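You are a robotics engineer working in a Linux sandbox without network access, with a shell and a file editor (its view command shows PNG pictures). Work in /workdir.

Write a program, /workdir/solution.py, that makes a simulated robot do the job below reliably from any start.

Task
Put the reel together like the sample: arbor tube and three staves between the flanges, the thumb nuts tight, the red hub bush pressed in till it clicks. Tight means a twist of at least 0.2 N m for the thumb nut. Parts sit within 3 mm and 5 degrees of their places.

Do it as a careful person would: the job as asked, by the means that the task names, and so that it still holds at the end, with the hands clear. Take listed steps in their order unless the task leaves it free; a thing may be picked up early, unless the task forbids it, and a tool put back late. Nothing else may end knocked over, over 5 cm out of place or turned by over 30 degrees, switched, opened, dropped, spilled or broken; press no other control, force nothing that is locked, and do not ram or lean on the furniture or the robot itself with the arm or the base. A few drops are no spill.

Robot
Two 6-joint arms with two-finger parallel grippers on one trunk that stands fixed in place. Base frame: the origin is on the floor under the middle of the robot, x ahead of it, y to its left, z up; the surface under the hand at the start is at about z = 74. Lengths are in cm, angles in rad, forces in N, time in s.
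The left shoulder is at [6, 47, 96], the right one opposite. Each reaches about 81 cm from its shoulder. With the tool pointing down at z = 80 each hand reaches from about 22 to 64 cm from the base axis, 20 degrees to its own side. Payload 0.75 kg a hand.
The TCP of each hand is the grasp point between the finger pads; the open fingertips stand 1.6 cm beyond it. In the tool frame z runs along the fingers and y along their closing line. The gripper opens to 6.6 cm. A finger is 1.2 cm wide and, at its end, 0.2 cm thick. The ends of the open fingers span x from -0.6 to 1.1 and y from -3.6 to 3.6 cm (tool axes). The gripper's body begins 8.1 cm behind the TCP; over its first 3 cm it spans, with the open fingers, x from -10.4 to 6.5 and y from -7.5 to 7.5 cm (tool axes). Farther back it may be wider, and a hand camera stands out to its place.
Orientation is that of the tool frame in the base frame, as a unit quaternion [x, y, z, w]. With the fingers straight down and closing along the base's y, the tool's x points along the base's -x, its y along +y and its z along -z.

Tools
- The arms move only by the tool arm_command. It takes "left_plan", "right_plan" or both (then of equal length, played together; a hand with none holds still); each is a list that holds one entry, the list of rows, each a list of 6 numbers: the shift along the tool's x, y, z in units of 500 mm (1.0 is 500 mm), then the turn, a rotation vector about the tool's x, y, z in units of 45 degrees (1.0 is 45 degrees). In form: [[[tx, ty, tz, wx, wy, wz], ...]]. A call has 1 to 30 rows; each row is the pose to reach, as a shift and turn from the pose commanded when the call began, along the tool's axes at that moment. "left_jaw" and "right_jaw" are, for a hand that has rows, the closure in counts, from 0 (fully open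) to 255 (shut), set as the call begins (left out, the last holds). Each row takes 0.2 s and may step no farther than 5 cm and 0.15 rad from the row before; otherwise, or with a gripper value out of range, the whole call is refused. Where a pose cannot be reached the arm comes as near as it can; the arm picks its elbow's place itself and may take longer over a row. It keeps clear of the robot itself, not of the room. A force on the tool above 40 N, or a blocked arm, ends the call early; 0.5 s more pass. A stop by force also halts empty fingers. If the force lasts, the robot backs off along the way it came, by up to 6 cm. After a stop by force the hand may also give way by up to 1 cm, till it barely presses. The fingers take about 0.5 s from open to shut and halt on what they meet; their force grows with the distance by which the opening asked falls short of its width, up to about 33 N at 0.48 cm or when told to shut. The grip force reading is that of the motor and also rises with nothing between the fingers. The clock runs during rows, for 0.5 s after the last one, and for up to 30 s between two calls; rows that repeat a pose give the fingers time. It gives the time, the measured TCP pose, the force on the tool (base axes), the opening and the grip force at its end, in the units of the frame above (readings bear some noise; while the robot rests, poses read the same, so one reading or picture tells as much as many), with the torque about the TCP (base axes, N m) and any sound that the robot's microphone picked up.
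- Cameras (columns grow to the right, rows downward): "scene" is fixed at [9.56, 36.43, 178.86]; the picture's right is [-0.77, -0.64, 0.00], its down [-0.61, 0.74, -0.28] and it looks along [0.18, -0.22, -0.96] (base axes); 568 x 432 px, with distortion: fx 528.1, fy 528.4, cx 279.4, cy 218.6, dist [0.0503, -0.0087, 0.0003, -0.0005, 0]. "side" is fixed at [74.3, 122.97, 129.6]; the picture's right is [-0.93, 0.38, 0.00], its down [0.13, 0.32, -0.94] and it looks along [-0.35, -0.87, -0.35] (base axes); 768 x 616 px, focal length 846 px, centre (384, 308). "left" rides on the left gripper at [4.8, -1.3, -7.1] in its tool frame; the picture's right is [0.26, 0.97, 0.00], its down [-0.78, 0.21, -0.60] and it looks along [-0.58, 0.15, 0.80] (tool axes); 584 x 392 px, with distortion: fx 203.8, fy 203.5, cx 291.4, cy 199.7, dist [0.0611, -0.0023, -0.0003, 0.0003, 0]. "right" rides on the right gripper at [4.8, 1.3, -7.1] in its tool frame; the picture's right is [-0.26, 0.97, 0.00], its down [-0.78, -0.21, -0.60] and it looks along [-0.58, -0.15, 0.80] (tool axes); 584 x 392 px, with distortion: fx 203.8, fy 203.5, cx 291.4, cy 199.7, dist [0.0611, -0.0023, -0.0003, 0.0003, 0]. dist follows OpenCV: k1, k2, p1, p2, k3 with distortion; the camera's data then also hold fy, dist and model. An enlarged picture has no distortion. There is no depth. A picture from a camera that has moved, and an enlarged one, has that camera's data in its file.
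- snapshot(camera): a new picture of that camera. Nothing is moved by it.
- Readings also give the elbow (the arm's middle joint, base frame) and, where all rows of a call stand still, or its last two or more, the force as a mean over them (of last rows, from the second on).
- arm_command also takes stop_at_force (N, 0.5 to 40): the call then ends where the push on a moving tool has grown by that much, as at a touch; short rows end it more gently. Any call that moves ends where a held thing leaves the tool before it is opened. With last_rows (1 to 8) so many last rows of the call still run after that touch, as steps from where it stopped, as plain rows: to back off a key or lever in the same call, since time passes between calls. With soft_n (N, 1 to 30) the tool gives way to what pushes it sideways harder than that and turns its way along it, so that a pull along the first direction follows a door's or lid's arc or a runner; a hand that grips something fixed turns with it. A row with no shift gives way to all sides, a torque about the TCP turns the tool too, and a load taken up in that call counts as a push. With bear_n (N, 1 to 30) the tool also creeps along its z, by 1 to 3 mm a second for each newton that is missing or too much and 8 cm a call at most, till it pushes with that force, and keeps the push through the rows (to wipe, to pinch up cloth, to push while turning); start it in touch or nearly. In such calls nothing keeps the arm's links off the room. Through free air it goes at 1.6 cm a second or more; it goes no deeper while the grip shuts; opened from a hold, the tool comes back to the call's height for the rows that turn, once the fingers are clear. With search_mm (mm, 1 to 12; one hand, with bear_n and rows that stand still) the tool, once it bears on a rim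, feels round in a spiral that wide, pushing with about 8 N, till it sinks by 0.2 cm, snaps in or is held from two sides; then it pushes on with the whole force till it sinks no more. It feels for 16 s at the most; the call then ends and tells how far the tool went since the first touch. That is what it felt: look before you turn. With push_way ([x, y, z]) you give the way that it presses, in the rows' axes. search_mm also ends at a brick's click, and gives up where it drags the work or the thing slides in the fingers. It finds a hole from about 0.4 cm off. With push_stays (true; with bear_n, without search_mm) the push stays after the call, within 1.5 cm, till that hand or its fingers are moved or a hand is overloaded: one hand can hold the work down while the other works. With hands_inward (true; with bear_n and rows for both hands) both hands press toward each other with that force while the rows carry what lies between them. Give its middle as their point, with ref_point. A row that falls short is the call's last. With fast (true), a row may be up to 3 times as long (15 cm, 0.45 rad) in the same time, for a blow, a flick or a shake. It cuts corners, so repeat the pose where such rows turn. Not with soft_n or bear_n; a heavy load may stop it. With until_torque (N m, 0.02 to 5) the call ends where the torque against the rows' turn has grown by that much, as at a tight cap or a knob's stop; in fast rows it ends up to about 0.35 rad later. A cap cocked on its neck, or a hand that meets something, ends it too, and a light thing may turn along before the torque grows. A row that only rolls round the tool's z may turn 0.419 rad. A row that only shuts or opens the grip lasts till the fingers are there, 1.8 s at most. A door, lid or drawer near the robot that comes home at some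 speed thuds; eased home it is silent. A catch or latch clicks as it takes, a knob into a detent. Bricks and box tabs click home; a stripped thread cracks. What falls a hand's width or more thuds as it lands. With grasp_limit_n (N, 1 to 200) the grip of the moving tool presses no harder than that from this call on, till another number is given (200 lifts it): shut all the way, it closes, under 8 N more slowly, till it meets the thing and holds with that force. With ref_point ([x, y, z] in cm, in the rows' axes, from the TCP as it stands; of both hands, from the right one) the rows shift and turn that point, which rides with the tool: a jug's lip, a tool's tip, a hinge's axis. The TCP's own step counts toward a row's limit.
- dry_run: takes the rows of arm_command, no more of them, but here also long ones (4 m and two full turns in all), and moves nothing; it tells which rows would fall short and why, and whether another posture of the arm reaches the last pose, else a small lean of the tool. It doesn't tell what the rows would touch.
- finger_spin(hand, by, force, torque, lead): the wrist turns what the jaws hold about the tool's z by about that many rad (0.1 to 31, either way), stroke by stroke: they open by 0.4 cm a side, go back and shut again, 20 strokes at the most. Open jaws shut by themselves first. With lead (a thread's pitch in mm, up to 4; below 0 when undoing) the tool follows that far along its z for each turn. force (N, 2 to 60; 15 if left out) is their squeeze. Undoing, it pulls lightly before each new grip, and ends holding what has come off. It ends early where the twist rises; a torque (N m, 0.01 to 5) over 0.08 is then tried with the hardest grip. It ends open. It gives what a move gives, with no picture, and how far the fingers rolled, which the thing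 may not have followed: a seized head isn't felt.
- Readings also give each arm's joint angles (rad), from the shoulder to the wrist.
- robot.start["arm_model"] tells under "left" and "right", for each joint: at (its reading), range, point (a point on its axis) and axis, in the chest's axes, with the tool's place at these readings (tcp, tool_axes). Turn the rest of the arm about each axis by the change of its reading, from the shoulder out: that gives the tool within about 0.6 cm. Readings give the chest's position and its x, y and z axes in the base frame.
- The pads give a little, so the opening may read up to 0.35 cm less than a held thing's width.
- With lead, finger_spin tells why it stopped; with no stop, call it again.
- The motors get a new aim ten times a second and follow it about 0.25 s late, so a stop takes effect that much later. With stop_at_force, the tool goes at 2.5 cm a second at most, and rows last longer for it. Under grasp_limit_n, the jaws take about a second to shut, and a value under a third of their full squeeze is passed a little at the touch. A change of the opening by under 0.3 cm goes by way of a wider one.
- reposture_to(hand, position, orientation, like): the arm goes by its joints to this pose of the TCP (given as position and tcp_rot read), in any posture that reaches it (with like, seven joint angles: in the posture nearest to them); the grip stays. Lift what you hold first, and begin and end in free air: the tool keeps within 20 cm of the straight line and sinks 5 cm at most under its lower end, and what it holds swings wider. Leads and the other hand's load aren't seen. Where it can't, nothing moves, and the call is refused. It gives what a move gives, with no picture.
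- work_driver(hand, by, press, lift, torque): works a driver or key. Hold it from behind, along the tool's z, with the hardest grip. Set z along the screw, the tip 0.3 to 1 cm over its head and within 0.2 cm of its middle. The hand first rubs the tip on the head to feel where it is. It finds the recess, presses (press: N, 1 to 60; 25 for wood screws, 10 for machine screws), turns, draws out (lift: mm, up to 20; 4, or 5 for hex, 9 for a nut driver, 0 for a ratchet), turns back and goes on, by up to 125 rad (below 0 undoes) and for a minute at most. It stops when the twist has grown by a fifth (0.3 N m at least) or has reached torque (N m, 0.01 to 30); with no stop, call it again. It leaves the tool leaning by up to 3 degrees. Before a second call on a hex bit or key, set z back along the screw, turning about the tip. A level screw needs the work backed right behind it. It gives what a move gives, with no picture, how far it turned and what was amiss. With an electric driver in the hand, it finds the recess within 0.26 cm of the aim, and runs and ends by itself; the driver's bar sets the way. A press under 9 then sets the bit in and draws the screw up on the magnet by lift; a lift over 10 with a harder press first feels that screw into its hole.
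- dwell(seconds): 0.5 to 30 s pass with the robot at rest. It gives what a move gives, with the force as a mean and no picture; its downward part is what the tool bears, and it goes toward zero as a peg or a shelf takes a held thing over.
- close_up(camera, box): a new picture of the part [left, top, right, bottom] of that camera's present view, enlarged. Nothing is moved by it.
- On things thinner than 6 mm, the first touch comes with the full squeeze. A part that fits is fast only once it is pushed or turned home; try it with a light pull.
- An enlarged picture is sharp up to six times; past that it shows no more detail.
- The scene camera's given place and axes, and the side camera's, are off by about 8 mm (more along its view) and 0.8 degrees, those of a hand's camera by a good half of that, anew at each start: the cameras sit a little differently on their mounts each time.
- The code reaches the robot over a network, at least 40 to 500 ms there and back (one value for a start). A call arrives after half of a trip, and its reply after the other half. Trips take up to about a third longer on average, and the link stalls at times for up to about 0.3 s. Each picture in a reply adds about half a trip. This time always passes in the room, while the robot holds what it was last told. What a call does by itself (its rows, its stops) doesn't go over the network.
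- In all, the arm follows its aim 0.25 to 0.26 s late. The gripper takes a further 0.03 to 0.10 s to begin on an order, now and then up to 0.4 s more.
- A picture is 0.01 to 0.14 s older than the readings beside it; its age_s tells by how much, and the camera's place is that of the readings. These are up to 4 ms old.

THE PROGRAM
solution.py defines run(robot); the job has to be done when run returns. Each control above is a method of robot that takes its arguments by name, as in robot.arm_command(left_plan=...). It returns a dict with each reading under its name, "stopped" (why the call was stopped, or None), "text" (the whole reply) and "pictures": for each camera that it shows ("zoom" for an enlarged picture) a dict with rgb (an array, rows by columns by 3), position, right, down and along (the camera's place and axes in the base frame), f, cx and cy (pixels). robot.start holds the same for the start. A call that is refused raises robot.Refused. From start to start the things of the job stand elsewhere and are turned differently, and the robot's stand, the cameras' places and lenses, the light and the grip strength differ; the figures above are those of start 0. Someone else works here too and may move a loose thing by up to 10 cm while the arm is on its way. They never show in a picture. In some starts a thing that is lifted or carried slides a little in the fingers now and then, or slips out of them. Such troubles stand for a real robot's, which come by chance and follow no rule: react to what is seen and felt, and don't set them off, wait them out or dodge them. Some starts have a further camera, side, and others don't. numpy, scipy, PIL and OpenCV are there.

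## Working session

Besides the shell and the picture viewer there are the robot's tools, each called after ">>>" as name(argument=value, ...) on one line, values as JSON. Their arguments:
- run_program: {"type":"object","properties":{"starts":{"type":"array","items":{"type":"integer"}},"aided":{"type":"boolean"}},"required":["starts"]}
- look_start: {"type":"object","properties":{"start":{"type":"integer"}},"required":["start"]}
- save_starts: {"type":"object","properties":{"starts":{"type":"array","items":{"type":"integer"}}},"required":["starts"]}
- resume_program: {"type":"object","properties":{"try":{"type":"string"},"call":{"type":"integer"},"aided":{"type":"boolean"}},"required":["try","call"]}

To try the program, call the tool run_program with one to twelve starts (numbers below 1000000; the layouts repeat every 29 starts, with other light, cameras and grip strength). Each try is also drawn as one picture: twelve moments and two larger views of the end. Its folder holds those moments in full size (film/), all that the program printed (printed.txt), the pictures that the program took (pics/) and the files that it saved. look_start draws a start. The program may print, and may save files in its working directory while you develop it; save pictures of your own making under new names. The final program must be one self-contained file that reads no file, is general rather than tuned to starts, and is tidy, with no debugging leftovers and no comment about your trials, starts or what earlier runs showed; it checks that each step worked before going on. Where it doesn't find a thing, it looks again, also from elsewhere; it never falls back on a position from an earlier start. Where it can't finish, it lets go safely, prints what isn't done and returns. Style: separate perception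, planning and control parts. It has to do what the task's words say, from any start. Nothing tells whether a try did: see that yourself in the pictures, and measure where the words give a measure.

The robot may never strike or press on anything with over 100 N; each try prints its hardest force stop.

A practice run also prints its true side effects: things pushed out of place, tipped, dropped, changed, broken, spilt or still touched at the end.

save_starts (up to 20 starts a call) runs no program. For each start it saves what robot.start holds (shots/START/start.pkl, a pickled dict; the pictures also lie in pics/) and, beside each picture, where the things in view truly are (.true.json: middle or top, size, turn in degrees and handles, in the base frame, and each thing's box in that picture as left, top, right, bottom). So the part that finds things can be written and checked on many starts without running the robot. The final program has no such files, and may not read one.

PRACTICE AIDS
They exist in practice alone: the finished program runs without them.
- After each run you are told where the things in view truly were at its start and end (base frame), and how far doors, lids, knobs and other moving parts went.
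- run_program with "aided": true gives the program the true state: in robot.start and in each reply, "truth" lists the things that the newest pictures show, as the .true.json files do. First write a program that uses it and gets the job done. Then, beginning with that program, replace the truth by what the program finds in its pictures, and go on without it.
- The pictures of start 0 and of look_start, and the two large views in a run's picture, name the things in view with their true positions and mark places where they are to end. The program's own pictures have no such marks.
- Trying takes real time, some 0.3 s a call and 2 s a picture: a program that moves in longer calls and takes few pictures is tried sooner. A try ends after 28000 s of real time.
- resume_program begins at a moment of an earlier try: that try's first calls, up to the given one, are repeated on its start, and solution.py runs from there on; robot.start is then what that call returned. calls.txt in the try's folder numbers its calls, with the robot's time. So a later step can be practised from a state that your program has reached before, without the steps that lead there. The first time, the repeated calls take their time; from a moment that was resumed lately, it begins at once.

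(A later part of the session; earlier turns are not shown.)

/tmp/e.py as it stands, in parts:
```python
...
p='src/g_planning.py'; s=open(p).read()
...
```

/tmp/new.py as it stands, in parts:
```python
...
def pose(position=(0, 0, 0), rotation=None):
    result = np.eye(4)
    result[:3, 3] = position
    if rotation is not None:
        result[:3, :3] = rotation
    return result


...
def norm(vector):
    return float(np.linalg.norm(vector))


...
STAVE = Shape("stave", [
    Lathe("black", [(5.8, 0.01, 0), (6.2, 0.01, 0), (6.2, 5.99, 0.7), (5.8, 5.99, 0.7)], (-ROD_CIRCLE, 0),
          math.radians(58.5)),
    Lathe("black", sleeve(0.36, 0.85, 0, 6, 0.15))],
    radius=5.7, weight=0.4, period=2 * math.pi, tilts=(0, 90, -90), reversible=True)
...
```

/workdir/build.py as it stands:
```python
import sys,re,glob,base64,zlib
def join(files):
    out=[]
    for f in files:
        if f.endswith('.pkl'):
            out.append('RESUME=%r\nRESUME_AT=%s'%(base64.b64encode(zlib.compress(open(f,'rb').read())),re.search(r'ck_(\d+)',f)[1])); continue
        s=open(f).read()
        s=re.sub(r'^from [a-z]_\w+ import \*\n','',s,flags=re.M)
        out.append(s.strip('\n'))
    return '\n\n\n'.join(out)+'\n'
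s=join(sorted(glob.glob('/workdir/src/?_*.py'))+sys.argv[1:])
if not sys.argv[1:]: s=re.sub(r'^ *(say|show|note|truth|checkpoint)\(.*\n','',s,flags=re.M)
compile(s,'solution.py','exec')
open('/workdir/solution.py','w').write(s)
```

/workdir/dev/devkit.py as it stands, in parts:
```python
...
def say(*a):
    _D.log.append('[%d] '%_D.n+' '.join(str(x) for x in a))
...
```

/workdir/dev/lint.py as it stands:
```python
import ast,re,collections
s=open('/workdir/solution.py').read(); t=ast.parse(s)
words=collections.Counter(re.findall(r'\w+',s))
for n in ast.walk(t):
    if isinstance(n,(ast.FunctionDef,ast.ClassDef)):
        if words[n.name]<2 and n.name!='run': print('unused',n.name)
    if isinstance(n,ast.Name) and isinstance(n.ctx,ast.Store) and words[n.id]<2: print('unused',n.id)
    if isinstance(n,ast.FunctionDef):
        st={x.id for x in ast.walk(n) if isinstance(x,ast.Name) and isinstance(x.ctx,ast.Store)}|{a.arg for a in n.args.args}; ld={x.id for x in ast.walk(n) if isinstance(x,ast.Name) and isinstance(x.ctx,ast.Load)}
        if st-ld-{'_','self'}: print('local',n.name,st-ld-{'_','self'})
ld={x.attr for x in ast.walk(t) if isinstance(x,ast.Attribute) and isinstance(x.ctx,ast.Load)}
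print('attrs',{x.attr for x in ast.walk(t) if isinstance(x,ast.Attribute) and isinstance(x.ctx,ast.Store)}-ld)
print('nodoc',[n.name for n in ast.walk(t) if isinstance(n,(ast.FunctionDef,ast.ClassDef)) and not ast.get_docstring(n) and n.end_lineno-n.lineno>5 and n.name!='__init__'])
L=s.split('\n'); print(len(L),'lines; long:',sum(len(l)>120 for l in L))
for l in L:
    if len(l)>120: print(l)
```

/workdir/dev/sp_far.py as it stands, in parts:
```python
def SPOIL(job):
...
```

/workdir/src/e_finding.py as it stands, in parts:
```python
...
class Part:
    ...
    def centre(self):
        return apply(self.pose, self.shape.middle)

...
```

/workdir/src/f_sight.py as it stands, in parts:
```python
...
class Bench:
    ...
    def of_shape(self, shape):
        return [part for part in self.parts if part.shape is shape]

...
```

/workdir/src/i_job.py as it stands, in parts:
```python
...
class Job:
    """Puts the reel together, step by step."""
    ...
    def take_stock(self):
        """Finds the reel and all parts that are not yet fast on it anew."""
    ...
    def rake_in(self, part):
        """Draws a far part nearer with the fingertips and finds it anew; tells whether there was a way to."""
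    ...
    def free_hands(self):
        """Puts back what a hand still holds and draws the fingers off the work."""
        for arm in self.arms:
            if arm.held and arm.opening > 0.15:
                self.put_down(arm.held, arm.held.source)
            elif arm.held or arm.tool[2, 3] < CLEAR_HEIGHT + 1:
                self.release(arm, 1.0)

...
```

>>> run_program(starts=[330,350,327,333,355,357])

```text
start 330: the program ran to its end; ended at 352 s after 226 calls; force stops 0; side effects: none; picture: runs/069_start330/film.png
truly, at the start (base frame, cm): lower reel flange middle [38.4, -5.1, 78.6], turned -96.0 degrees; arbor tube middle [27.3, -22.3, 77.6], turned -100.0 degrees; upper reel flange middle [37.4, 26.3, 75.3], turned -101.0 degrees; barrel stave middle [40.9, -20.9, 77.0], turned -103.0 degrees; barrel stave middle [54.4, -18.5, 77.0], turned 23.0 degrees; barrel stave middle [48.4, -34.2, 77.0], turned 45.0 degrees; hub bush middle [24.0, 10.9, 75.2], turned -95.0 degrees; thumb nut middle [23.7, -27.6, 75.2], turned -113.0 degrees; thumb nut middle [27.3, -35.2, 75.2], turned -91.0 degrees; thumb nut middle [33.4, -31.4, 75.2], turned -104.0 degrees
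truly, at the end (base frame, cm): lower reel flange middle [38.6, -5.1, 78.6], turned -95.0 degrees; arbor tube middle [38.7, -5.1, 78.1], turned -90.0 degrees; upper reel flange middle [37.4, 26.3, 75.3], turned -101.0 degrees; barrel stave middle [43.2, -5.6, 77.9], turned -5.0 degrees; barrel stave middle [36.1, -8.9, 77.9], turned -124.0 degrees; barrel stave middle [36.6, -1.0, 77.9], turned 116.0 degrees; hub bush middle [24.0, 10.9, 75.2], turned -95.0 degrees; thumb nut middle [23.7, -27.6, 75.2], turned -113.0 degrees; thumb nut middle [27.3, -35.2, 75.2], turned -91.0 degrees; thumb nut middle [33.4, -31.4, 75.2], turned -104.0 degrees

start 350: the program ran to its end; ended at 825 s after 442 calls; force stops 0; side effects: none; picture: runs/069_start350/film.png
truly, at the start (base frame, cm): lower reel flange middle [48.3, 4.8, 78.6], turned -88.0 degrees; arbor tube middle [33.5, -12.7, 77.6], turned -127.0 degrees; upper reel flange middle [46.5, 32.6, 75.3], turned -79.0 degrees; barrel stave middle [53.3, -12.5, 77.0], turned -106.0 degrees; barrel stave middle [59.2, -21.4, 77.0], turned -86.0 degrees; barrel stave middle [47.3, -32.2, 77.0], turned -70.0 degrees; hub bush middle [28.7, 17.3, 75.2], turned -70.0 degrees; thumb nut middle [38.4, -24.0, 75.2], turned -80.0 degrees; thumb nut middle [39.4, -16.9, 75.2], turned -21.0 degrees; thumb nut middle [28.5, -30.9, 75.2], turned -69.0 degrees
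truly, at the end (base frame, cm): lower reel flange middle [33.3, -3.2, 78.6], turned -94.0 degrees; arbor tube middle [33.3, -3.2, 78.1], turned -109.0 degrees; upper reel flange middle [46.5, 32.6, 75.3], turned -79.0 degrees; barrel stave middle [31.3, 1.0, 77.9], turned 116.0 degrees; barrel stave middle [30.7, -7.0, 77.9], turned -124.0 degrees; barrel stave middle [37.9, -3.5, 77.9], turned -5.0 degrees; hub bush middle [28.7, 17.3, 75.2], turned -70.0 degrees; thumb nut middle [38.4, -24.0, 75.2], turned -80.0 degrees; thumb nut middle [39.4, -16.9, 75.2], turned -21.0 degrees; thumb nut middle [28.5, -30.9, 75.2], turned -69.0 degrees

start 327: the program ran to its end; ended at 699 s after 347 calls; force stops 0; side effects: none; picture: runs/069_start327/film.png
truly, at the start (base frame, cm): lower reel flange middle [49.4, -2.5, 78.6], turned -90.0 degrees; arbor tube middle [31.4, -16.5, 77.6], turned 106.0 degrees; upper reel flange middle [46.4, 28.6, 75.3], turned -48.0 degrees; barrel stave middle [44.9, -21.3, 77.0], turned -108.0 degrees; barrel stave middle [60.1, -18.5, 77.0], turned -86.0 degrees; barrel stave middle [57.9, -37.8, 77.0], turned 123.0 degrees; hub bush middle [32.0, 1.1, 75.2], turned -102.0 degrees; thumb nut middle [44.3, -30.7, 75.2], turned -4.0 degrees; thumb nut middle [36.7, -31.3, 75.2], turned -70.0 degrees; thumb nut middle [38.3, -37.0, 75.2], turned 19.0 degrees
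truly, at the end (base frame, cm): lower reel flange middle [41.6, -9.8, 78.6], turned -91.0 degrees; arbor tube middle [41.6, -9.8, 78.1], turned 106.0 degrees; upper reel flange middle [46.4, 28.6, 75.3], turned -48.0 degrees; barrel stave middle [39.3, -5.7, 77.9], turned 119.0 degrees; barrel stave middle [46.2, -9.9, 77.9], turned -1.0 degrees; barrel stave middle [39.2, -13.6, 77.9], turned -121.0 degrees; hub bush middle [32.0, 1.1, 75.2], turned -102.0 degrees; thumb nut middle [44.3, -30.7, 75.2], turned -4.0 degrees; thumb nut middle [36.7, -31.3, 75.2], turned -70.0 degrees; thumb nut middle [38.3, -37.0, 75.2], turned 19.0 degrees

start 333: the program ran to its end; ended at 714 s after 368 calls; force stops 0; side effects: none; picture: runs/069_start333/film.png
truly, at the start (base frame, cm): lower reel flange middle [51.6, 16.9, 78.6], turned -86.0 degrees; arbor tube middle [38.6, -4.2, 77.6], turned -95.0 degrees; upper reel flange middle [47.5, 40.9, 75.3], turned -84.0 degrees; barrel stave middle [54.8, -3.8, 77.0], turned -63.0 degrees; barrel stave middle [49.8, -17.1, 77.0], turned -78.0 degrees; barrel stave middle [59.5, -11.1, 77.0], turned -93.0 degrees; hub bush middle [35.1, 22.2, 75.2], turned -115.0 degrees; thumb nut middle [44.0, -0.2, 75.2], turned -57.0 degrees; thumb nut middle [31.5, -11.1, 75.2], turned -72.0 degrees; thumb nut middle [50.7, -31.2, 75.2], turned 16.0 degrees
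truly, at the end (base frame, cm): lower reel flange middle [35.9, -6.3, 78.6], turned -104.0 degrees; arbor tube middle [35.9, -6.4, 78.1], turned -92.0 degrees; upper reel flange middle [47.5, 40.9, 75.3], turned -84.0 degrees; barrel stave middle [32.8, -9.7, 77.9], turned -133.0 degrees; barrel stave middle [40.5, -7.4, 77.9], turned -13.0 degrees; barrel stave middle [34.6, -1.9, 77.9], turned 107.0 degrees; hub bush middle [35.1, 22.2, 75.2], turned -115.0 degrees; thumb nut middle [43.2, -31.0, 75.2], turned -88.0 degrees; thumb nut middle [41.5, -39.4, 75.2], turned -117.0 degrees; thumb nut middle [50.7, -31.2, 75.2], turned 16.0 degrees

start 355: the program ran to its end; ended at 640 s after 353 calls; force stops 0; side effects: none; picture: runs/069_start355/film.png
truly, at the start (base frame, cm): lower reel flange middle [51.2, 3.5, 78.6], turned -78.0 degrees; arbor tube middle [37.7, -16.1, 77.6], turned -65.0 degrees; upper reel flange middle [54.5, 32.6, 75.3], turned -79.0 degrees; barrel stave middle [48.0, -16.7, 77.0], turned -68.0 degrees; barrel stave middle [59.5, -25.7, 77.0], turned -85.0 degrees; barrel stave middle [45.4, -37.2, 77.0], turned -114.0 degrees; hub bush middle [33.2, 6.2, 75.2], turned -68.0 degrees; thumb nut middle [38.0, -24.6, 75.2], turned -118.0 degrees; thumb nut middle [38.8, -29.5, 75.2], turned -177.0 degrees; thumb nut middle [43.6, -27.6, 75.2], turned -85.0 degrees
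truly, at the end (base frame, cm): lower reel flange middle [39.3, -10.5, 78.6], turned -96.0 degrees; arbor tube middle [39.2, -10.5, 78.1], turned -41.0 degrees; upper reel flange middle [54.5, 32.6, 75.3], turned -79.0 degrees; barrel stave middle [43.8, -10.9, 77.9], turned -7.0 degrees; barrel stave middle [36.5, -14.2, 77.9], turned -126.0 degrees; barrel stave middle [37.4, -6.2, 77.9], turned 114.0 degrees; hub bush middle [33.2, 6.2, 75.2], turned -68.0 degrees; thumb nut middle [38.0, -24.6, 75.2], turned -118.0 degrees; thumb nut middle [38.8, -29.5, 75.2], turned -177.0 degrees; thumb nut middle [43.6, -27.6, 75.2], turned -85.0 degrees

start 357: the program ran to its end; ended at 492 s after 294 calls; force stops 0; side effects: none; picture: runs/069_start357/film.png
truly, at the start (base frame, cm): lower reel flange middle [52.1, -6.6, 78.6], turned -108.0 degrees; arbor tube middle [34.1, -15.2, 77.6], turned -112.0 degrees; upper reel flange middle [49.8, 22.1, 75.3], turned -107.0 degrees; barrel stave middle [59.7, -27.5, 77.0], turned -88.0 degrees; barrel stave middle [59.5, -35.1, 77.0], turned -84.0 degrees; barrel stave middle [51.7, -50.3, 77.0], turned -12.0 degrees; hub bush middle [34.3, 3.1, 75.2], turned -117.0 degrees; thumb nut middle [37.3, -29.0, 75.2], turned -85.0 degrees; thumb nut middle [44.0, -30.2, 75.2], turned -73.0 degrees; thumb nut middle [39.6, -46.4, 75.2], turned -103.0 degrees
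truly, at the end (base frame, cm): lower reel flange middle [39.6, -11.8, 78.6], turned -126.0 degrees; arbor tube middle [39.6, -11.8, 78.1], turned -118.0 degrees; upper reel flange middle [49.8, 22.1, 75.3], turned -107.0 degrees; barrel stave middle [40.0, -7.2, 77.9], turned 85.0 degrees; barrel stave middle [35.4, -13.8, 77.9], turned -156.0 degrees; barrel stave middle [43.4, -14.5, 77.9], turned -35.0 degrees; hub bush middle [34.3, 3.1, 75.2], turned -117.0 degrees; thumb nut middle [37.3, -29.0, 75.2], turned -85.0 degrees; thumb nut middle [44.0, -30.2, 75.2], turned -73.0 degrees; thumb nut middle [39.6, -46.4, 75.2], turned -103.0 degrees
```

```bash
cd /workdir && for s in 330 350 327 333 355 357; do echo == $s; ./L runs/069_start$s | grep -E "DROP|TROUBLE|rake|\] on |\] move|spoil|Traceback|Error|RESULT|STOP" | cut -c1-130; done; python build.py && python dev/lint.py; cp solution.py final_candidate7.py; cp -r src src_bak8
```

```text
== 330
[69] spoil a pose is out of reach
[89] spoil the stave is not where it was
[226] RESULT ['fit the upper flange', 'fit the thumb nut', 'fit the thumb nut', 'fit the thumb nut', 'fit the hub bush']
== 350
[59] move arbor tube 0.0 0.0 [ 31. -21. 74.] 3.6
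[99] DROP 67.3352751422359 0.41999999999999993
[125] DROP 65.0013074866588 0.48
[277] move stave 1.69 1.57 [ 52. -35. 75.] 6.0
[280] TROUBLE the hold does not suit the stave as it lies
[281] move stave 1.89 1.57 [ 46. -37. 75.] 6.0
[284] TROUBLE the hold does not suit the stave as it lies
[285] move stave 1.9 1.57 [ 52. -35. 75.] 6.0
[288] TROUBLE the hold does not suit the stave as it lies
[289] move stave 1.89 1.57 [ 46. -37. 75.] 6.0
[310] move stave 1.57 3.14 [ 45. -37. 80.] 1.7
[353] move stave 1.59 1.57 [ 54. -30. 75.] 6.0
[368] move stave 1.58 3.14 [ 54. -27. 80.] 1.7
[379] STOP arm_command stopped in row 17 (right hand): the held thing left the tool; the commanded pose is now the measured one
[379] TROUBLE a move stopped in row 17 (right hand): the held thing left the tool; the commanded pose is now the measured one
[395] move stave 1.57 1.57 [ 56. -29. 79.] 6.0
[397] TROUBLE the stave lies otherwise than it seemed
[398] move stave 1.57 0.0 [ 54. -27. 74.] 1.7
[442] RESULT ['fit the upper flange', 'fit the thumb nut', 'fit the thumb nut', 'fit the thumb nut', 'fit the hub bush']
== 327
[59] move arbor tube 0.0 0.0 [ 55. -29. 74.] 3.6
[74] move stave 0.0 0.0 [ 44. -49. 74.] 2.05
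[113] DROP 63.631108046903144 0.48
[139] DROP 66.93877975187861 0.15
[221] move stave 1.57 1.57 [ 56. -50. 75.] 6.0
[238] move stave 1.57 0.0 [ 54. -47. 74.] 1.7
[282] move stave 1.65 1.57 [ 60. -47. 75.] 6.0
[304] move stave 1.57 0.0 [ 58. -44. 74.] 1.7
[347] RESULT ['fit the upper flange', 'fit the thumb nut', 'fit the thumb nut', 'fit the thumb nut', 'fit the hub bush']
== 333
[58] move arbor tube 0.0 0.0 [ 41. -23. 74.] 3.6
[74] move thumb nut 0.0 0.0 [ 43. -31. 74.] 2.6
[92] move thumb nut 0.0 0.0 [ 41. -40. 74.] 2.6
[148] spoil the stave is not where it was
[177] DROP 63.895494875767156 0.41999999999999993
[256] move stave 1.57 1.57 [ 57. -16. 76.] 6.0
[258] TROUBLE the stave lies otherwise than it seemed
[259] move stave 1.57 1.57 [ 59. -15. 75.] 6.0
[275] move stave 1.57 0.0 [ 59. -18. 74.] 1.7
[320] move stave 0.0 0.0 [ 50. -20. 74.] 2.05
[368] RESULT ['fit the upper flange', 'fit the thumb nut', 'fit the thumb nut', 'fit the thumb nut', 'fit the hub bush']
== 355
[59] move arbor tube 0.0 0.0 [ 56. -34. 74.] 3.6
[77] move stave 0.0 0.0 [ 42. -49. 74.] 2.05
[122] DROP 66.16257234291665 0.48
[146] DROP 64.68524075282986 0.32999999999999996
[230] move stave 1.59 3.14 [ 48. -43. 80.] 1.7
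[276] move stave 1.58 1.57 [ 51. -44. 75.] 6.0
[294] TROUBLE the stave is not where it was
[308] move stave 1.69 1.57 [ 50. -41. 79.] 6.0
[310] TROUBLE the stave lies otherwise than it seemed
[311] move stave 1.57 0.0 [ 48. -43. 74.] 1.7
[353] RESULT ['fit the upper flange', 'fit the thumb nut', 'fit the thumb nut', 'fit the thumb nut', 'fit the hub bush']
== 357
[58] move arbor tube 0.0 0.0 [ 41. -38. 74.] 3.6
[95] DROP 64.40163330550838 0.48
[113] spoil the stave is not where it was
[218] move stave 1.58 1.57 [ 59. -44. 75.] 6.0
[235] move stave 1.57 0.0 [ 58. -42. 74.] 1.7
[294] RESULT ['fit the upper flange', 'fit the thumb nut', 'fit the thumb nut', 'fit the thumb nut', 'fit the hub bush']
local hides {'eye'}
local hides {'eye'}
attrs set()
nodoc ['edges']
2389 lines; long: 0
```

```bash
cd /workdir && cat > dev/m8.py <<'E'
def main(robot,job):
    job=Job(robot)
    try:
        SPOIL(job)
        for k in range(2):
            far=sorted([p for p in job.bench.of_shape(STAVE) if not p.standing],key=lambda p:-norm((p.centre-job.right.linkage.shoulder)[:2]))
            if not far: break
            say('BEFORE',[(p.centre.round(1),round(norm((p.centre-job.right.linkage.shoulder)[:2]),1),round(p.pose[2,0],2)) for p in far])
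            try: say('RAKE?',job.rake_in(far[0]))
            except Trouble as t: say('TROUBLE',t); job.free_hands(); job.take_stock()
            say('AFTER',[(p.centre.round(1),round(norm((p.centre-job.right.linkage.shoulder)[:2]),1),round(p.pose[2,0],2)) for p in job.bench.of_shape(STAVE) if not p.standing])
    except Exception: say(traceback.format_exc())
E
python build.py dev/devkit.py dev/sp_far.py dev/m8.py
```

```text
(no output)
```

>>> run_program(starts=[350,327,355,357])

```text
start 350: the program ran to its end; ended at 254 s after 141 calls; force stops 0; side effects: none; picture: runs/070_start350/film.png
truly, at the start (base frame, cm): lower reel flange middle [48.3, 4.8, 78.6], turned -88.0 degrees; arbor tube middle [33.5, -12.7, 77.6], turned -127.0 degrees; upper reel flange middle [46.5, 32.6, 75.3], turned -79.0 degrees; barrel stave middle [53.3, -12.5, 77.0], turned -106.0 degrees; barrel stave middle [59.2, -21.4, 77.0], turned -86.0 degrees; barrel stave middle [47.3, -32.2, 77.0], turned -70.0 degrees; hub bush middle [28.7, 17.3, 75.2], turned -70.0 degrees; thumb nut middle [38.4, -24.0, 75.2], turned -80.0 degrees; thumb nut middle [39.4, -16.9, 75.2], turned -21.0 degrees; thumb nut middle [28.5, -30.9, 75.2], turned -69.0 degrees
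truly, at the end (base frame, cm): lower reel flange middle [33.0, -3.1, 78.6], turned -91.0 degrees; arbor tube middle [30.8, -21.2, 77.6], turned -126.0 degrees; upper reel flange middle [46.5, 32.6, 75.3], turned -79.0 degrees; barrel stave middle [69.3, -25.5, 75.6], turned -175.0 degrees; barrel stave middle [66.4, -19.8, 75.6], turned 33.0 degrees; barrel stave middle [47.3, -32.2, 77.0], turned -70.0 degrees; hub bush middle [28.7, 17.3, 75.2], turned -70.0 degrees; thumb nut middle [38.4, -24.0, 75.2], turned -80.0 degrees; thumb nut middle [39.4, -16.9, 75.2], turned -21.0 degrees; thumb nut middle [28.5, -30.9, 75.2], turned -69.0 degrees

start 327: the program ran to its end; ended at 377 s after 196 calls; force stops 0; side effects: none; picture: runs/070_start327/film.png
truly, at the start (base frame, cm): lower reel flange middle [49.4, -2.5, 78.6], turned -90.0 degrees; arbor tube middle [31.4, -16.5, 77.6], turned 106.0 degrees; upper reel flange middle [46.4, 28.6, 75.3], turned -48.0 degrees; barrel stave middle [44.9, -21.3, 77.0], turned -108.0 degrees; barrel stave middle [60.1, -18.5, 77.0], turned -86.0 degrees; barrel stave middle [57.9, -37.8, 77.0], turned 123.0 degrees; hub bush middle [32.0, 1.1, 75.2], turned -102.0 degrees; thumb nut middle [44.3, -30.7, 75.2], turned -4.0 degrees; thumb nut middle [36.7, -31.3, 75.2], turned -70.0 degrees; thumb nut middle [38.3, -37.0, 75.2], turned 19.0 degrees
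truly, at the end (base frame, cm): lower reel flange middle [41.7, -10.0, 78.6], turned -91.0 degrees; arbor tube middle [54.4, -28.9, 77.6], turned 77.0 degrees; upper reel flange middle [46.4, 28.6, 75.3], turned -48.0 degrees; barrel stave middle [43.2, -48.8, 77.0], turned 27.0 degrees; barrel stave middle [61.9, -14.6, 75.6], turned 66.0 degrees; barrel stave middle [68.5, -35.2, 75.6], turned -30.0 degrees; hub bush middle [32.0, 1.1, 75.2], turned -102.0 degrees; thumb nut middle [44.3, -30.7, 75.2], turned -4.0 degrees; thumb nut middle [36.7, -31.3, 75.2], turned -70.0 degrees; thumb nut middle [38.3, -37.0, 75.2], turned 19.0 degrees

start 355: the program ran to its end; ended at 329 s after 191 calls; force stops 0; side effects: none; picture: runs/070_start355/film.png
truly, at the start (base frame, cm): lower reel flange middle [51.2, 3.5, 78.6], turned -78.0 degrees; arbor tube middle [37.7, -16.1, 77.6], turned -65.0 degrees; upper reel flange middle [54.5, 32.6, 75.3], turned -79.0 degrees; barrel stave middle [48.0, -16.7, 77.0], turned -68.0 degrees; barrel stave middle [59.5, -25.7, 77.0], turned -85.0 degrees; barrel stave middle [45.4, -37.2, 77.0], turned -114.0 degrees; hub bush middle [33.2, 6.2, 75.2], turned -68.0 degrees; thumb nut middle [38.0, -24.6, 75.2], turned -118.0 degrees; thumb nut middle [38.8, -29.5, 75.2], turned -177.0 degrees; thumb nut middle [43.6, -27.6, 75.2], turned -85.0 degrees
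truly, at the end (base frame, cm): lower reel flange middle [39.4, -10.5, 78.6], turned -98.0 degrees; arbor tube middle [56.4, -33.7, 77.6], turned -80.0 degrees; upper reel flange middle [54.5, 32.6, 75.3], turned -79.0 degrees; barrel stave middle [42.1, -48.0, 77.0], turned -93.0 degrees; barrel stave middle [66.2, -15.8, 75.6], turned -114.0 degrees; barrel stave middle [72.6, -27.3, 75.6], turned 8.0 degrees; hub bush middle [33.2, 6.2, 75.2], turned -68.0 degrees; thumb nut middle [38.0, -24.6, 75.2], turned -118.0 degrees; thumb nut middle [38.8, -29.5, 75.2], turned -177.0 degrees; thumb nut middle [43.6, -27.6, 75.2], turned -85.0 degrees

start 357: the program ran to its end; ended at 301 s after 186 calls; force stops 0; side effects: none; picture: runs/070_start357/film.png
truly, at the start (base frame, cm): lower reel flange middle [52.1, -6.6, 78.6], turned -108.0 degrees; arbor tube middle [34.1, -15.2, 77.6], turned -112.0 degrees; upper reel flange middle [49.8, 22.1, 75.3], turned -107.0 degrees; barrel stave middle [59.7, -27.5, 77.0], turned -88.0 degrees; barrel stave middle [59.5, -35.1, 77.0], turned -84.0 degrees; barrel stave middle [51.7, -50.3, 77.0], turned -12.0 degrees; hub bush middle [34.3, 3.1, 75.2], turned -117.0 degrees; thumb nut middle [37.3, -29.0, 75.2], turned -85.0 degrees; thumb nut middle [44.0, -30.2, 75.2], turned -73.0 degrees; thumb nut middle [39.6, -46.4, 75.2], turned -103.0 degrees
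truly, at the end (base frame, cm): lower reel flange middle [39.0, -10.6, 78.6], turned -112.0 degrees; arbor tube middle [40.3, -38.3, 77.6], turned -142.0 degrees; upper reel flange middle [49.8, 22.1, 75.3], turned -107.0 degrees; barrel stave middle [60.5, -22.6, 75.6], turned 29.0 degrees; barrel stave middle [62.7, -42.6, 75.6], turned 5.0 degrees; barrel stave middle [51.7, -50.3, 77.0], turned -12.0 degrees; hub bush middle [34.3, 3.1, 75.2], turned -117.0 degrees; thumb nut middle [37.3, -29.0, 75.2], turned -85.0 degrees; thumb nut middle [44.0, -30.2, 75.2], turned -73.0 degrees; thumb nut middle [39.6, -46.4, 75.2], turned -103.0 degrees
```

```bash
cd /workdir && for s in 350 327 355 357; do echo == $s; ./L runs/070_start$s | grep -E "DROP|TROUBLE|rake|RAKE|BEFORE|AFTER|\] on |spoil|Traceback|Error|RESULT|STOP" | cut -c1-200; done
```

```text
== 350
[100] DROP 63.63502621801149 0.39
[124] DROP 67.02703290245698 0.32999999999999996
[141] BEFORE [(array([ 69.9, -25.3, 75.2]), 67.5, np.float64(-1.0)), (array([ 66.5, -19.7, 76.4]), 66.4, np.float64(1.0))]
[141] RAKE? False
[141] AFTER [(array([ 66.5, -19.7, 76.4]), 66.4, np.float64(1.0)), (array([ 69.9, -25.3, 75.2]), 67.5, np.float64(-1.0))]
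[141] BEFORE [(array([ 69.9, -25.3, 75.2]), 67.5, np.float64(-1.0)), (array([ 66.5, -19.7, 76.4]), 66.4, np.float64(1.0))]
[141] RAKE? False
[141] AFTER [(array([ 66.5, -19.7, 76.4]), 66.4, np.float64(1.0)), (array([ 69.9, -25.3, 75.2]), 67.5, np.float64(-1.0))]
== 327
[112] DROP 65.59174520550287 0.48
[137] DROP 66.62703304336895 0.17999999999999997
[154] BEFORE [(array([ 65.8, -12.1, 75.2]), 69.2, np.float64(-1.0)), (array([ 73.4, -34.8, 75.3]), 68.5, np.float64(-0.99))]
[154] rake stave [ 65.8 -12.1 75.2] 1.57 [ 63.7 -13.4 75.8]
[159] on [-0.04 0.05 0.04] [0.9, 0.3, -0.3]
[160] raked [-0.07 -0.11 -0.01] [1.3, 0.2, -0.3]
[175] RAKE? True
[175] AFTER [(array([ 62.6, -14.5, 75.2]), 65.3, np.float64(-1.0)), (array([ 73.4, -34.8, 75.3]), 68.5, np.float64(-0.99))]
[175] BEFORE [(array([ 73.4, -34.8, 75.3]), 68.5, np.float64(-0.99)), (array([ 62.6, -14.5, 75.2]), 65.3, np.float64(-1.0))]
[175] rake stave [ 73.4 -34.8 75.3] 1.58 [ 71. -35.2 75.6]
[180] on [-0.03 0.01 -0.08] [1.7, -0.1, 0.6]
[181] raked [0.04 0.06 0.16] [1.6, 1.0, -0.6]
[196] RAKE? True
[196] AFTER [(array([ 62.6, -14.5, 75.2]), 65.3, np.float64(-1.0)), (array([ 69.3, -35. , 75.3]), 64.4, np.float64(-1.0))]
== 355
[108] DROP 63.67525784133251 0.48
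[136] DROP 68.02993429802298 0.32999999999999996
[153] BEFORE [(array([ 72.7, -27.8, 76.3]), 69.4, np.float64(1.0)), (array([ 66.5, -16.3, 75.3]), 67.8, np.float64(-0.98))]
[153] rake stave [ 72.7 -27.8 76.3] 1.47 [ 76.4 -26.7 76.8]
[156] TROUBLE the stave lies otherwise than it seemed
[172] AFTER [(array([ 72.7, -27.8, 76.3]), 69.4, np.float64(1.0)), (array([ 66.5, -16.3, 75.3]), 67.8, np.float64(-0.98))]
[172] BEFORE [(array([ 72.7, -27.8, 76.3]), 69.4, np.float64(1.0)), (array([ 66.5, -16.3, 75.3]), 67.8, np.float64(-0.98))]
[172] rake stave [ 72.7 -27.8 76.3] 1.47 [ 76.4 -26.7 76.8]
[175] TROUBLE the stave lies otherwise than it seemed
[191] AFTER [(array([ 72.7, -27.8, 76.3]), 69.4, np.float64(1.0)), (array([ 66.5, -16.3, 75.3]), 67.8, np.float64(-0.98))]
== 357
[99] DROP 67.5742957639058 0.48
[125] DROP 65.68784627019122 0.09
[142] BEFORE [(array([ 69.5, -18.3, 75.2]), 69.7, np.float64(-1.0)), (array([ 74.2, -41.1, 75.3]), 68.5, np.float64(-0.99))]
[142] rake stave [ 69.5 -18.3 75.2] 1.57 [ 67.6 -19.1 76.2]
[147] on [ 0.05 -0.09 -0.22] [-1.4, 0.1, -0.1]
[148] raked [-0.01 0.06 0.08] [-0.2, -0.1, -1.2]
[163] RAKE? True
[163] AFTER [(array([ 74.2, -41.1, 75.3]), 68.5, np.float64(-0.99)), (array([ 61. , -22.4, 75.2]), 60.3, np.float64(-1.0))]
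[163] BEFORE [(array([ 74.2, -41.1, 75.3]), 68.5, np.float64(-0.99)), (array([ 61. , -22.4, 75.2]), 60.3, np.float64(-1.0))]
[163] rake stave [ 74.2 -41.1 75.3] 1.58 [ 71.7 -41.3 75.5]
[169] on [0.21 0.02 0.23] [-1.1, 0.1, -0.5]
[170] raked [-0.02 0.05 -0.01] [1.6, -0.4, -1.7]
[186] RAKE? True
[186] AFTER [(array([ 63.2, -42.5, 75.3]), 57.4, np.float64(-0.99)), (array([ 61. , -22.4, 75.2]), 60.3, np.float64(-0.99))]
```

```bash
cd /workdir && python build.py && python dev/lint.py; cmp solution.py final_candidate7.py && echo same; grep -nE "say\(|show\(|note\(|open\(|pickle|truth" solution.py | head
```

```text
local hides {'eye'}
local hides {'eye'}
attrs set()
nodoc ['edges']
2389 lines; long: 0
same
```

>>> run_program(starts=[359,360,361,362,363,364,365,366,367,368,369,370])

```text
start 359: the program ran to its end; ended at 1269 s after 665 calls; force stops 0; side effects: none; picture: runs/071_start359/film.png
truly, at the start (base frame, cm): lower reel flange middle [38.4, -5.1, 78.6], turned -96.0 degrees; arbor tube middle [27.3, -22.3, 77.6], turned -100.0 degrees; upper reel flange middle [37.4, 26.3, 75.3], turned -101.0 degrees; barrel stave middle [40.9, -20.9, 77.0], turned -103.0 degrees; barrel stave middle [54.4, -18.5, 77.0], turned 23.0 degrees; barrel stave middle [48.4, -34.2, 77.0], turned 45.0 degrees; hub bush middle [24.0, 10.9, 75.2], turned -95.0 degrees; thumb nut middle [23.7, -27.6, 75.2], turned -113.0 degrees; thumb nut middle [27.3, -35.2, 75.2], turned -91.0 degrees; thumb nut middle [33.4, -31.4, 75.2], turned -104.0 degrees; sample reel middle [71.8, -4.5, 79.3], turned -90.0 degrees
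truly, at the end (base frame, cm): lower reel flange middle [37.1, -5.3, 78.6], turned -93.0 degrees; arbor tube middle [37.1, -5.3, 78.0], turned -88.0 degrees; upper reel flange middle [37.2, -5.3, 82.1], turned -94.0 degrees; barrel stave middle [41.7, -5.5, 77.9], turned -3.0 degrees; barrel stave middle [34.6, -9.0, 77.9], turned -123.0 degrees; barrel stave middle [35.1, -1.1, 77.9], turned 117.0 degrees; hub bush middle [37.2, -5.3, 83.3], turned 7.0 degrees; thumb nut middle [42.1, -5.5, 83.0], turned -114.0 degrees; thumb nut middle [34.9, -0.8, 83.0], turned -116.0 degrees; thumb nut middle [34.4, -9.4, 83.0], turned -122.0 degrees
The reel is put together.

start 360: the program ran to its end; ended at 1356 s after 614 calls; force stops 0; side effects: none; picture: runs/071_start360/film.png
truly, at the start (base frame, cm): lower reel flange middle [52.0, -0.6, 78.6], turned -94.0 degrees; arbor tube middle [37.0, -18.7, 77.6], turned -57.0 degrees; upper reel flange middle [50.8, 28.8, 75.3], turned -54.0 degrees; barrel stave middle [48.0, -16.7, 77.0], turned 97.0 degrees; barrel stave middle [62.6, -15.4, 77.0], turned -82.0 degrees; barrel stave middle [57.9, -33.4, 77.0], turned 112.0 degrees; hub bush middle [33.8, 21.4, 75.2], turned -75.0 degrees; thumb nut middle [44.3, -26.8, 75.2], turned -91.0 degrees; thumb nut middle [33.7, -27.6, 75.2], turned -97.0 degrees; thumb nut middle [41.2, -32.4, 75.2], turned -105.0 degrees
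truly, at the end (base frame, cm): lower reel flange middle [36.0, -8.5, 78.6], turned -111.0 degrees; arbor tube middle [36.0, -8.6, 78.0], turned -49.0 degrees; upper reel flange middle [36.1, -8.5, 82.1], turned -111.0 degrees; barrel stave middle [35.4, -3.9, 77.9], turned 99.0 degrees; barrel stave middle [40.3, -10.1, 77.9], turned -21.0 degrees; barrel stave middle [32.4, -11.4, 77.9], turned -141.0 degrees; hub bush middle [36.1, -8.5, 83.3], turned -142.0 degrees; thumb nut middle [32.1, -11.7, 83.0], turned -113.0 degrees; thumb nut middle [35.3, -3.6, 83.0], turned -109.0 degrees; thumb nut middle [40.7, -10.3, 83.0], turned -111.0 degrees
The reel is put together.

start 361: the program ran to its end; ended at 1295 s after 681 calls; force stops 0; side effects: none; picture: runs/071_start361/film.png
truly, at the start (base frame, cm): lower reel flange middle [54.7, -8.0, 78.6], turned -72.0 degrees; arbor tube middle [33.7, -23.2, 77.6], turned -123.0 degrees; upper reel flange middle [53.3, 18.8, 75.3], turned -80.0 degrees; barrel stave middle [48.3, -25.7, 77.0], turned 69.0 degrees; barrel stave middle [55.5, -33.9, 77.0], turned -93.0 degrees; barrel stave middle [42.1, -50.1, 77.0], turned -33.0 degrees; hub bush middle [33.5, -2.3, 75.2], turned -73.0 degrees; thumb nut middle [37.9, -29.8, 75.2], turned -97.0 degrees; thumb nut middle [40.8, -38.9, 75.2], turned -97.0 degrees; thumb nut middle [31.1, -44.0, 75.2], turned -112.0 degrees
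truly, at the end (base frame, cm): lower reel flange middle [38.4, -11.3, 78.6], turned -57.0 degrees; arbor tube middle [38.4, -11.3, 78.0], turned -121.0 degrees; upper reel flange middle [38.4, -11.4, 82.1], turned -58.0 degrees; barrel stave middle [34.4, -9.1, 77.9], turned 152.0 degrees; barrel stave middle [42.2, -8.8, 77.9], turned 32.0 degrees; barrel stave middle [38.7, -15.9, 77.9], turned -87.0 degrees; hub bush middle [38.4, -11.4, 83.3], turned -42.0 degrees; thumb nut middle [42.6, -8.6, 83.0], turned -112.0 degrees; thumb nut middle [38.6, -16.3, 83.0], turned -124.0 degrees; thumb nut middle [34.0, -9.0, 83.0], turned -110.0 degrees
Trouble: the upper flange is not where it was
The reel is put together.

start 362: the program ran to its end; ended at 1399 s after 725 calls; force stops 0; side effects: none; picture: runs/071_start362/film.png
truly, at the start (base frame, cm): lower reel flange middle [51.6, 16.9, 78.6], turned -86.0 degrees; arbor tube middle [38.6, -4.2, 77.6], turned -95.0 degrees; upper reel flange middle [47.5, 40.9, 75.3], turned -84.0 degrees; barrel stave middle [54.8, -3.8, 77.0], turned -63.0 degrees; barrel stave middle [49.8, -17.1, 77.0], turned -78.0 degrees; barrel stave middle [59.5, -11.1, 77.0], turned -93.0 degrees; hub bush middle [35.1, 22.2, 75.2], turned -115.0 degrees; thumb nut middle [44.0, -0.2, 75.2], turned -57.0 degrees; thumb nut middle [31.5, -11.1, 75.2], turned -72.0 degrees; thumb nut middle [50.7, -31.2, 75.2], turned 16.0 degrees
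truly, at the end (base frame, cm): lower reel flange middle [36.4, -6.8, 78.6], turned -107.0 degrees; arbor tube middle [36.4, -6.8, 78.0], turned -95.0 degrees; upper reel flange middle [36.4, -6.8, 82.1], turned -106.0 degrees; barrel stave middle [33.1, -10.0, 77.9], turned -138.0 degrees; barrel stave middle [40.8, -8.1, 77.9], turned -17.0 degrees; barrel stave middle [35.3, -2.3, 77.9], turned 104.0 degrees; hub bush middle [36.4, -6.8, 83.3], turned -102.0 degrees; thumb nut middle [41.2, -8.2, 83.0], turned -103.0 degrees; thumb nut middle [32.7, -10.3, 83.0], turned -130.0 degrees; thumb nut middle [35.2, -2.0, 83.0], turned 17.0 degrees
Trouble: the thumb nut is not where it was
The reel is put together.

start 363: the program ran to its end; ended at 1273 s after 620 calls; force stops 0; side effects: none; picture: runs/071_start363/film.png
truly, at the start (base frame, cm): lower reel flange middle [44.7, 8.8, 78.6], turned -92.0 degrees; arbor tube middle [36.0, -9.2, 77.6], turned 65.0 degrees; upper reel flange middle [47.5, 36.3, 75.3], turned -59.0 degrees; barrel stave middle [50.3, -7.7, 77.0], turned -91.0 degrees; barrel stave middle [46.6, -20.2, 77.0], turned -80.0 degrees; barrel stave middle [59.1, -22.4, 77.0], turned -45.0 degrees; hub bush middle [29.8, 23.7, 75.2], turned -92.0 degrees; thumb nut middle [29.7, -13.5, 75.2], turned -80.0 degrees; thumb nut middle [35.5, -21.6, 75.2], turned -91.0 degrees; thumb nut middle [45.3, -35.9, 75.2], turned -52.0 degrees
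truly, at the end (base frame, cm): lower reel flange middle [30.9, -6.4, 78.6], turned -92.0 degrees; arbor tube middle [30.9, -6.5, 78.0], turned 78.0 degrees; upper reel flange middle [31.0, -6.5, 82.1], turned -92.0 degrees; barrel stave middle [28.8, -2.4, 77.9], turned 117.0 degrees; barrel stave middle [35.5, -6.6, 77.9], turned -2.0 degrees; barrel stave middle [28.5, -10.3, 77.9], turned -122.0 degrees; hub bush middle [31.0, -6.5, 83.3], turned -110.0 degrees; thumb nut middle [28.3, -10.7, 83.0], turned -127.0 degrees; thumb nut middle [35.9, -6.6, 83.0], turned -124.0 degrees; thumb nut middle [28.6, -2.0, 83.0], turned -45.0 degrees
The reel is put together.

start 364: the program ran to its end; ended at 1330 s after 660 calls; force stops 0; side effects: none; picture: runs/071_start364/film.png
truly, at the start (base frame, cm): lower reel flange middle [52.2, 0.3, 78.6], turned -104.0 degrees; arbor tube middle [34.6, -10.9, 77.6], turned 108.0 degrees; upper reel flange middle [56.5, 29.4, 75.3], turned -62.0 degrees; barrel stave middle [62.4, -17.9, 77.0], turned -74.0 degrees; barrel stave middle [54.1, -25.6, 77.0], turned -99.0 degrees; barrel stave middle [49.1, -38.3, 77.0], turned -71.0 degrees; hub bush middle [32.6, 17.8, 75.2], turned -103.0 degrees; thumb nut middle [42.9, -19.5, 75.2], turned -93.0 degrees; thumb nut middle [38.2, -25.4, 75.2], turned -59.0 degrees; thumb nut middle [31.0, -35.9, 75.2], turned -36.0 degrees
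truly, at the end (base frame, cm): lower reel flange middle [34.9, -11.2, 78.6], turned -114.0 degrees; arbor tube middle [34.9, -11.2, 78.0], turned 115.0 degrees; upper reel flange middle [34.8, -11.2, 82.1], turned -113.0 degrees; barrel stave middle [34.3, -6.6, 77.9], turned 97.0 degrees; barrel stave middle [31.1, -13.9, 77.9], turned -143.0 degrees; barrel stave middle [39.1, -13.0, 77.9], turned -24.0 degrees; hub bush middle [34.8, -11.2, 83.3], turned -81.0 degrees; thumb nut middle [39.4, -13.2, 83.0], turned 174.0 degrees; thumb nut middle [30.8, -14.1, 83.0], turned -128.0 degrees; thumb nut middle [34.3, -6.2, 83.0], turned -41.0 degrees
Trouble: a move stopped in row 6 (right hand): the held thing left the tool; the commanded pose is now the measured one
The reel is put together.

start 365: the program ran to its end; ended at 1220 s after 638 calls; force stops 0; side effects: none; picture: runs/071_start365/film.png
truly, at the start (base frame, cm): lower reel flange middle [36.0, -2.1, 78.6], turned -94.0 degrees; arbor tube middle [37.7, -25.6, 77.6], turned -124.0 degrees; upper reel flange middle [45.3, 26.8, 75.3], turned -55.0 degrees; barrel stave middle [52.9, -19.1, 77.0], turned -74.0 degrees; barrel stave middle [47.9, -28.9, 77.0], turned 54.0 degrees; barrel stave middle [48.7, -41.6, 77.0], turned -118.0 degrees; hub bush middle [27.5, 17.1, 75.2], turned -94.0 degrees; thumb nut middle [25.2, -22.9, 75.2], turned -102.0 degrees; thumb nut middle [28.6, -32.9, 75.2], turned -127.0 degrees; thumb nut middle [25.6, -42.4, 75.2], turned 1.0 degrees
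truly, at the end (base frame, cm): lower reel flange middle [33.4, -6.2, 78.6], turned -96.0 degrees; arbor tube middle [33.4, -6.2, 78.0], turned -102.0 degrees; upper reel flange middle [33.4, -6.2, 82.1], turned -97.0 degrees; barrel stave middle [30.7, -9.9, 77.9], turned -126.0 degrees; barrel stave middle [31.5, -2.0, 77.9], turned 115.0 degrees; barrel stave middle [37.9, -6.7, 77.9], turned -6.0 degrees; hub bush middle [33.4, -6.2, 83.3], turned -101.0 degrees; thumb nut middle [38.4, -6.7, 83.0], turned -98.0 degrees; thumb nut middle [30.4, -10.2, 83.0], turned -148.0 degrees; thumb nut middle [31.4, -1.6, 83.0], turned 9.0 degrees
Trouble: a move stopped in row 6 (left hand): the held thing left the tool; the commanded pose is now the measured one
The reel is put together.

start 366: the program ran to its end; ended at 1406 s after 719 calls; force stops 0; side effects: none; picture: runs/071_start366/film.png
truly, at the start (base frame, cm): lower reel flange middle [48.2, -2.7, 78.6], turned -88.0 degrees; arbor tube middle [33.5, -20.2, 77.6], turned 59.0 degrees; upper reel flange middle [46.9, 29.2, 75.3], turned -54.0 degrees; barrel stave middle [63.6, -17.6, 77.0], turned 106.0 degrees; barrel stave middle [46.9, -21.3, 77.0], turned -101.0 degrees; barrel stave middle [55.4, -34.5, 77.0], turned -115.0 degrees; hub bush middle [30.6, 6.8, 75.2], turned -89.0 degrees; thumb nut middle [37.2, -28.9, 75.2], turned -84.0 degrees; thumb nut middle [41.9, -28.9, 75.2], turned -78.0 degrees; thumb nut middle [35.1, -37.8, 75.2], turned -145.0 degrees
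truly, at the end (base frame, cm): lower reel flange middle [38.9, -8.5, 78.6], turned -108.0 degrees; arbor tube middle [38.9, -8.5, 78.0], turned 55.0 degrees; upper reel flange middle [38.9, -8.5, 82.1], turned -109.0 degrees; barrel stave middle [38.1, -4.0, 77.9], turned 101.0 degrees; barrel stave middle [43.4, -9.9, 77.9], turned -19.0 degrees; barrel stave middle [35.5, -11.5, 77.9], turned -139.0 degrees; hub bush middle [38.9, -8.5, 83.3], turned -63.0 degrees; thumb nut middle [35.2, -11.8, 83.0], turned -93.0 degrees; thumb nut middle [37.9, -3.6, 83.0], turned -80.0 degrees; thumb nut middle [43.7, -10.1, 83.0], turned -167.0 degrees
Trouble: the thumb nut has slipped out
Trouble: a move stopped in row 1 (right hand): the held thing left the tool; the commanded pose is now the measured one
The reel is put together.

start 367: the program ran to its end; ended at 1361 s after 685 calls; force stops 0; side effects: none; picture: runs/071_start367/film.png
truly, at the start (base frame, cm): lower reel flange middle [51.0, 6.8, 78.6], turned -174.0 degrees; arbor tube middle [35.9, -9.7, 77.6], turned -75.0 degrees; upper reel flange middle [58.8, 37.5, 75.3], turned -98.0 degrees; barrel stave middle [58.3, -8.8, 77.0], turned -104.0 degrees; barrel stave middle [61.1, -21.1, 77.0], turned -68.0 degrees; barrel stave middle [46.8, -29.3, 77.0], turned -35.0 degrees; hub bush middle [42.0, 26.1, 75.2], turned -98.0 degrees; thumb nut middle [45.1, -15.4, 75.2], turned -64.0 degrees; thumb nut middle [38.3, -24.8, 75.2], turned -79.0 degrees; thumb nut middle [39.0, -32.1, 75.2], turned -167.0 degrees
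truly, at the end (base frame, cm): lower reel flange middle [41.8, -10.7, 78.6], turned 143.0 degrees; arbor tube middle [41.9, -10.7, 78.0], turned -82.0 degrees; upper reel flange middle [41.8, -10.6, 82.1], turned -98.0 degrees; barrel stave middle [40.1, -6.4, 77.9], turned 112.0 degrees; barrel stave middle [39.1, -14.3, 77.9], turned -128.0 degrees; barrel stave middle [46.4, -11.2, 77.9], turned -8.0 degrees; hub bush middle [41.8, -10.6, 83.3], turned -150.0 degrees; thumb nut middle [39.9, -6.1, 83.0], turned -55.0 degrees; thumb nut middle [38.8, -14.7, 83.0], turned -145.0 degrees; thumb nut middle [46.8, -11.3, 83.0], turned 157.0 degrees
Trouble: the hub bush is not where it was
The reel is put together.

start 368: the program ran to its end; ended at 1478 s after 715 calls; force stops 0; side effects: none; picture: runs/071_start368/film.png
truly, at the start (base frame, cm): lower reel flange middle [50.8, 2.1, 78.6], turned 97.0 degrees; arbor tube middle [35.3, -7.8, 77.6], turned -83.0 degrees; upper reel flange middle [45.5, 25.9, 75.3], turned -99.0 degrees; barrel stave middle [49.5, -15.4, 77.0], turned -80.0 degrees; barrel stave middle [52.5, -25.4, 77.0], turned -105.0 degrees; barrel stave middle [46.0, -36.1, 77.0], turned -71.0 degrees; hub bush middle [32.7, 8.6, 75.2], turned -102.0 degrees; thumb nut middle [33.6, -23.1, 75.2], turned 26.0 degrees; thumb nut middle [27.4, -23.7, 75.2], turned -77.0 degrees; thumb nut middle [35.8, -30.1, 75.2], turned -113.0 degrees
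truly, at the end (base frame, cm): lower reel flange middle [33.7, -6.7, 78.6], turned 99.0 degrees; arbor tube middle [33.7, -6.8, 78.0], turned -89.0 degrees; upper reel flange middle [33.7, -6.7, 82.1], turned -141.0 degrees; barrel stave middle [29.2, -7.4, 77.9], turned -171.0 degrees; barrel stave middle [35.4, -2.4, 77.9], turned 69.0 degrees; barrel stave middle [36.7, -10.3, 77.9], turned -51.0 degrees; hub bush middle [33.7, -6.7, 83.3], turned -93.0 degrees; thumb nut middle [36.8, -10.6, 83.0], turned -40.0 degrees; thumb nut middle [35.5, -2.1, 83.0], turned -116.0 degrees; thumb nut middle [28.7, -7.5, 83.0], turned -135.0 degrees
The reel is put together.

start 369: the program ran to its end; ended at 1446 s after 625 calls; force stops 0; side effects: none; picture: runs/071_start369/film.png
truly, at the start (base frame, cm): lower reel flange middle [52.2, -1.2, 78.6], turned -101.0 degrees; arbor tube middle [43.2, -21.9, 77.6], turned -107.0 degrees; upper reel flange middle [49.5, 26.0, 75.3], turned -84.0 degrees; barrel stave middle [61.1, -22.8, 77.0], turned -98.0 degrees; barrel stave middle [52.0, -30.8, 77.0], turned -100.0 degrees; barrel stave middle [52.9, -45.0, 77.0], turned 2.0 degrees; hub bush middle [33.5, 10.5, 75.2], turned -84.0 degrees; thumb nut middle [37.7, -28.9, 75.2], turned -56.0 degrees; thumb nut middle [43.4, -34.6, 75.2], turned -91.0 degrees; thumb nut middle [32.6, -39.5, 75.2], turned 42.0 degrees
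truly, at the end (base frame, cm): lower reel flange middle [38.9, -10.5, 78.6], turned -107.0 degrees; arbor tube middle [38.8, -10.4, 78.0], turned -79.0 degrees; upper reel flange middle [38.9, -10.4, 82.1], turned -108.0 degrees; barrel stave middle [37.8, -6.0, 77.9], turned 103.0 degrees; barrel stave middle [35.5, -13.5, 77.9], turned -137.0 degrees; barrel stave middle [43.3, -11.8, 77.9], turned -17.0 degrees; hub bush middle [38.9, -10.4, 83.3], turned -56.0 degrees; thumb nut middle [43.6, -12.0, 83.0], turned -72.0 degrees; thumb nut middle [35.2, -13.9, 83.0], turned -94.0 degrees; thumb nut middle [37.8, -5.6, 83.0], turned 48.0 degrees
The reel is put together.

start 370: the program ran to its end; ended at 1515 s after 801 calls; force stops 1, the hardest at 40 N; side effects: none; picture: runs/071_start370/film.png
truly, at the start (base frame, cm): lower reel flange middle [53.8, 0.2, 78.6], turned -83.0 degrees; arbor tube middle [38.3, -9.6, 77.6], turned -139.0 degrees; upper reel flange middle [52.5, 27.0, 75.3], turned -67.0 degrees; barrel stave middle [54.0, -18.7, 77.0], turned -77.0 degrees; barrel stave middle [49.9, -28.0, 77.0], turned -86.0 degrees; barrel stave middle [56.9, -35.1, 77.0], turned -98.0 degrees; hub bush middle [38.1, 6.6, 75.2], turned -111.0 degrees; thumb nut middle [38.3, -19.4, 75.2], turned -89.0 degrees; thumb nut middle [34.0, -27.3, 75.2], turned 170.0 degrees; thumb nut middle [31.9, -37.4, 75.2], turned -72.0 degrees
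truly, at the end (base frame, cm): lower reel flange middle [38.3, -12.1, 78.6], turned -109.0 degrees; arbor tube middle [38.4, -12.0, 78.0], turned -149.0 degrees; upper reel flange middle [38.4, -12.1, 82.1], turned -108.0 degrees; barrel stave middle [34.9, -15.1, 77.9], turned -138.0 degrees; barrel stave middle [42.7, -13.6, 77.9], turned -19.0 degrees; barrel stave middle [37.5, -7.6, 77.9], turned 102.0 degrees; hub bush middle [38.4, -12.1, 83.3], turned -166.0 degrees; thumb nut middle [37.3, -7.2, 83.0], turned -173.0 degrees; thumb nut middle [34.6, -15.4, 83.0], turned 148.0 degrees; thumb nut middle [43.1, -13.7, 83.0], turned -74.0 degrees
Trouble: a move stopped in row 11 (right hand): the held thing left the tool; the commanded pose is now the measured one
Trouble: the stave is not where it was
Trouble: a move stopped in row 3 (left hand): the held thing left the tool; the commanded pose is now the measured one
Trouble: a move stopped in row 8 (left hand): the force on the tool passed its limit at 40 N (the readings are from after the stop); the commanded pose is now the measured one
The reel is put together.
```

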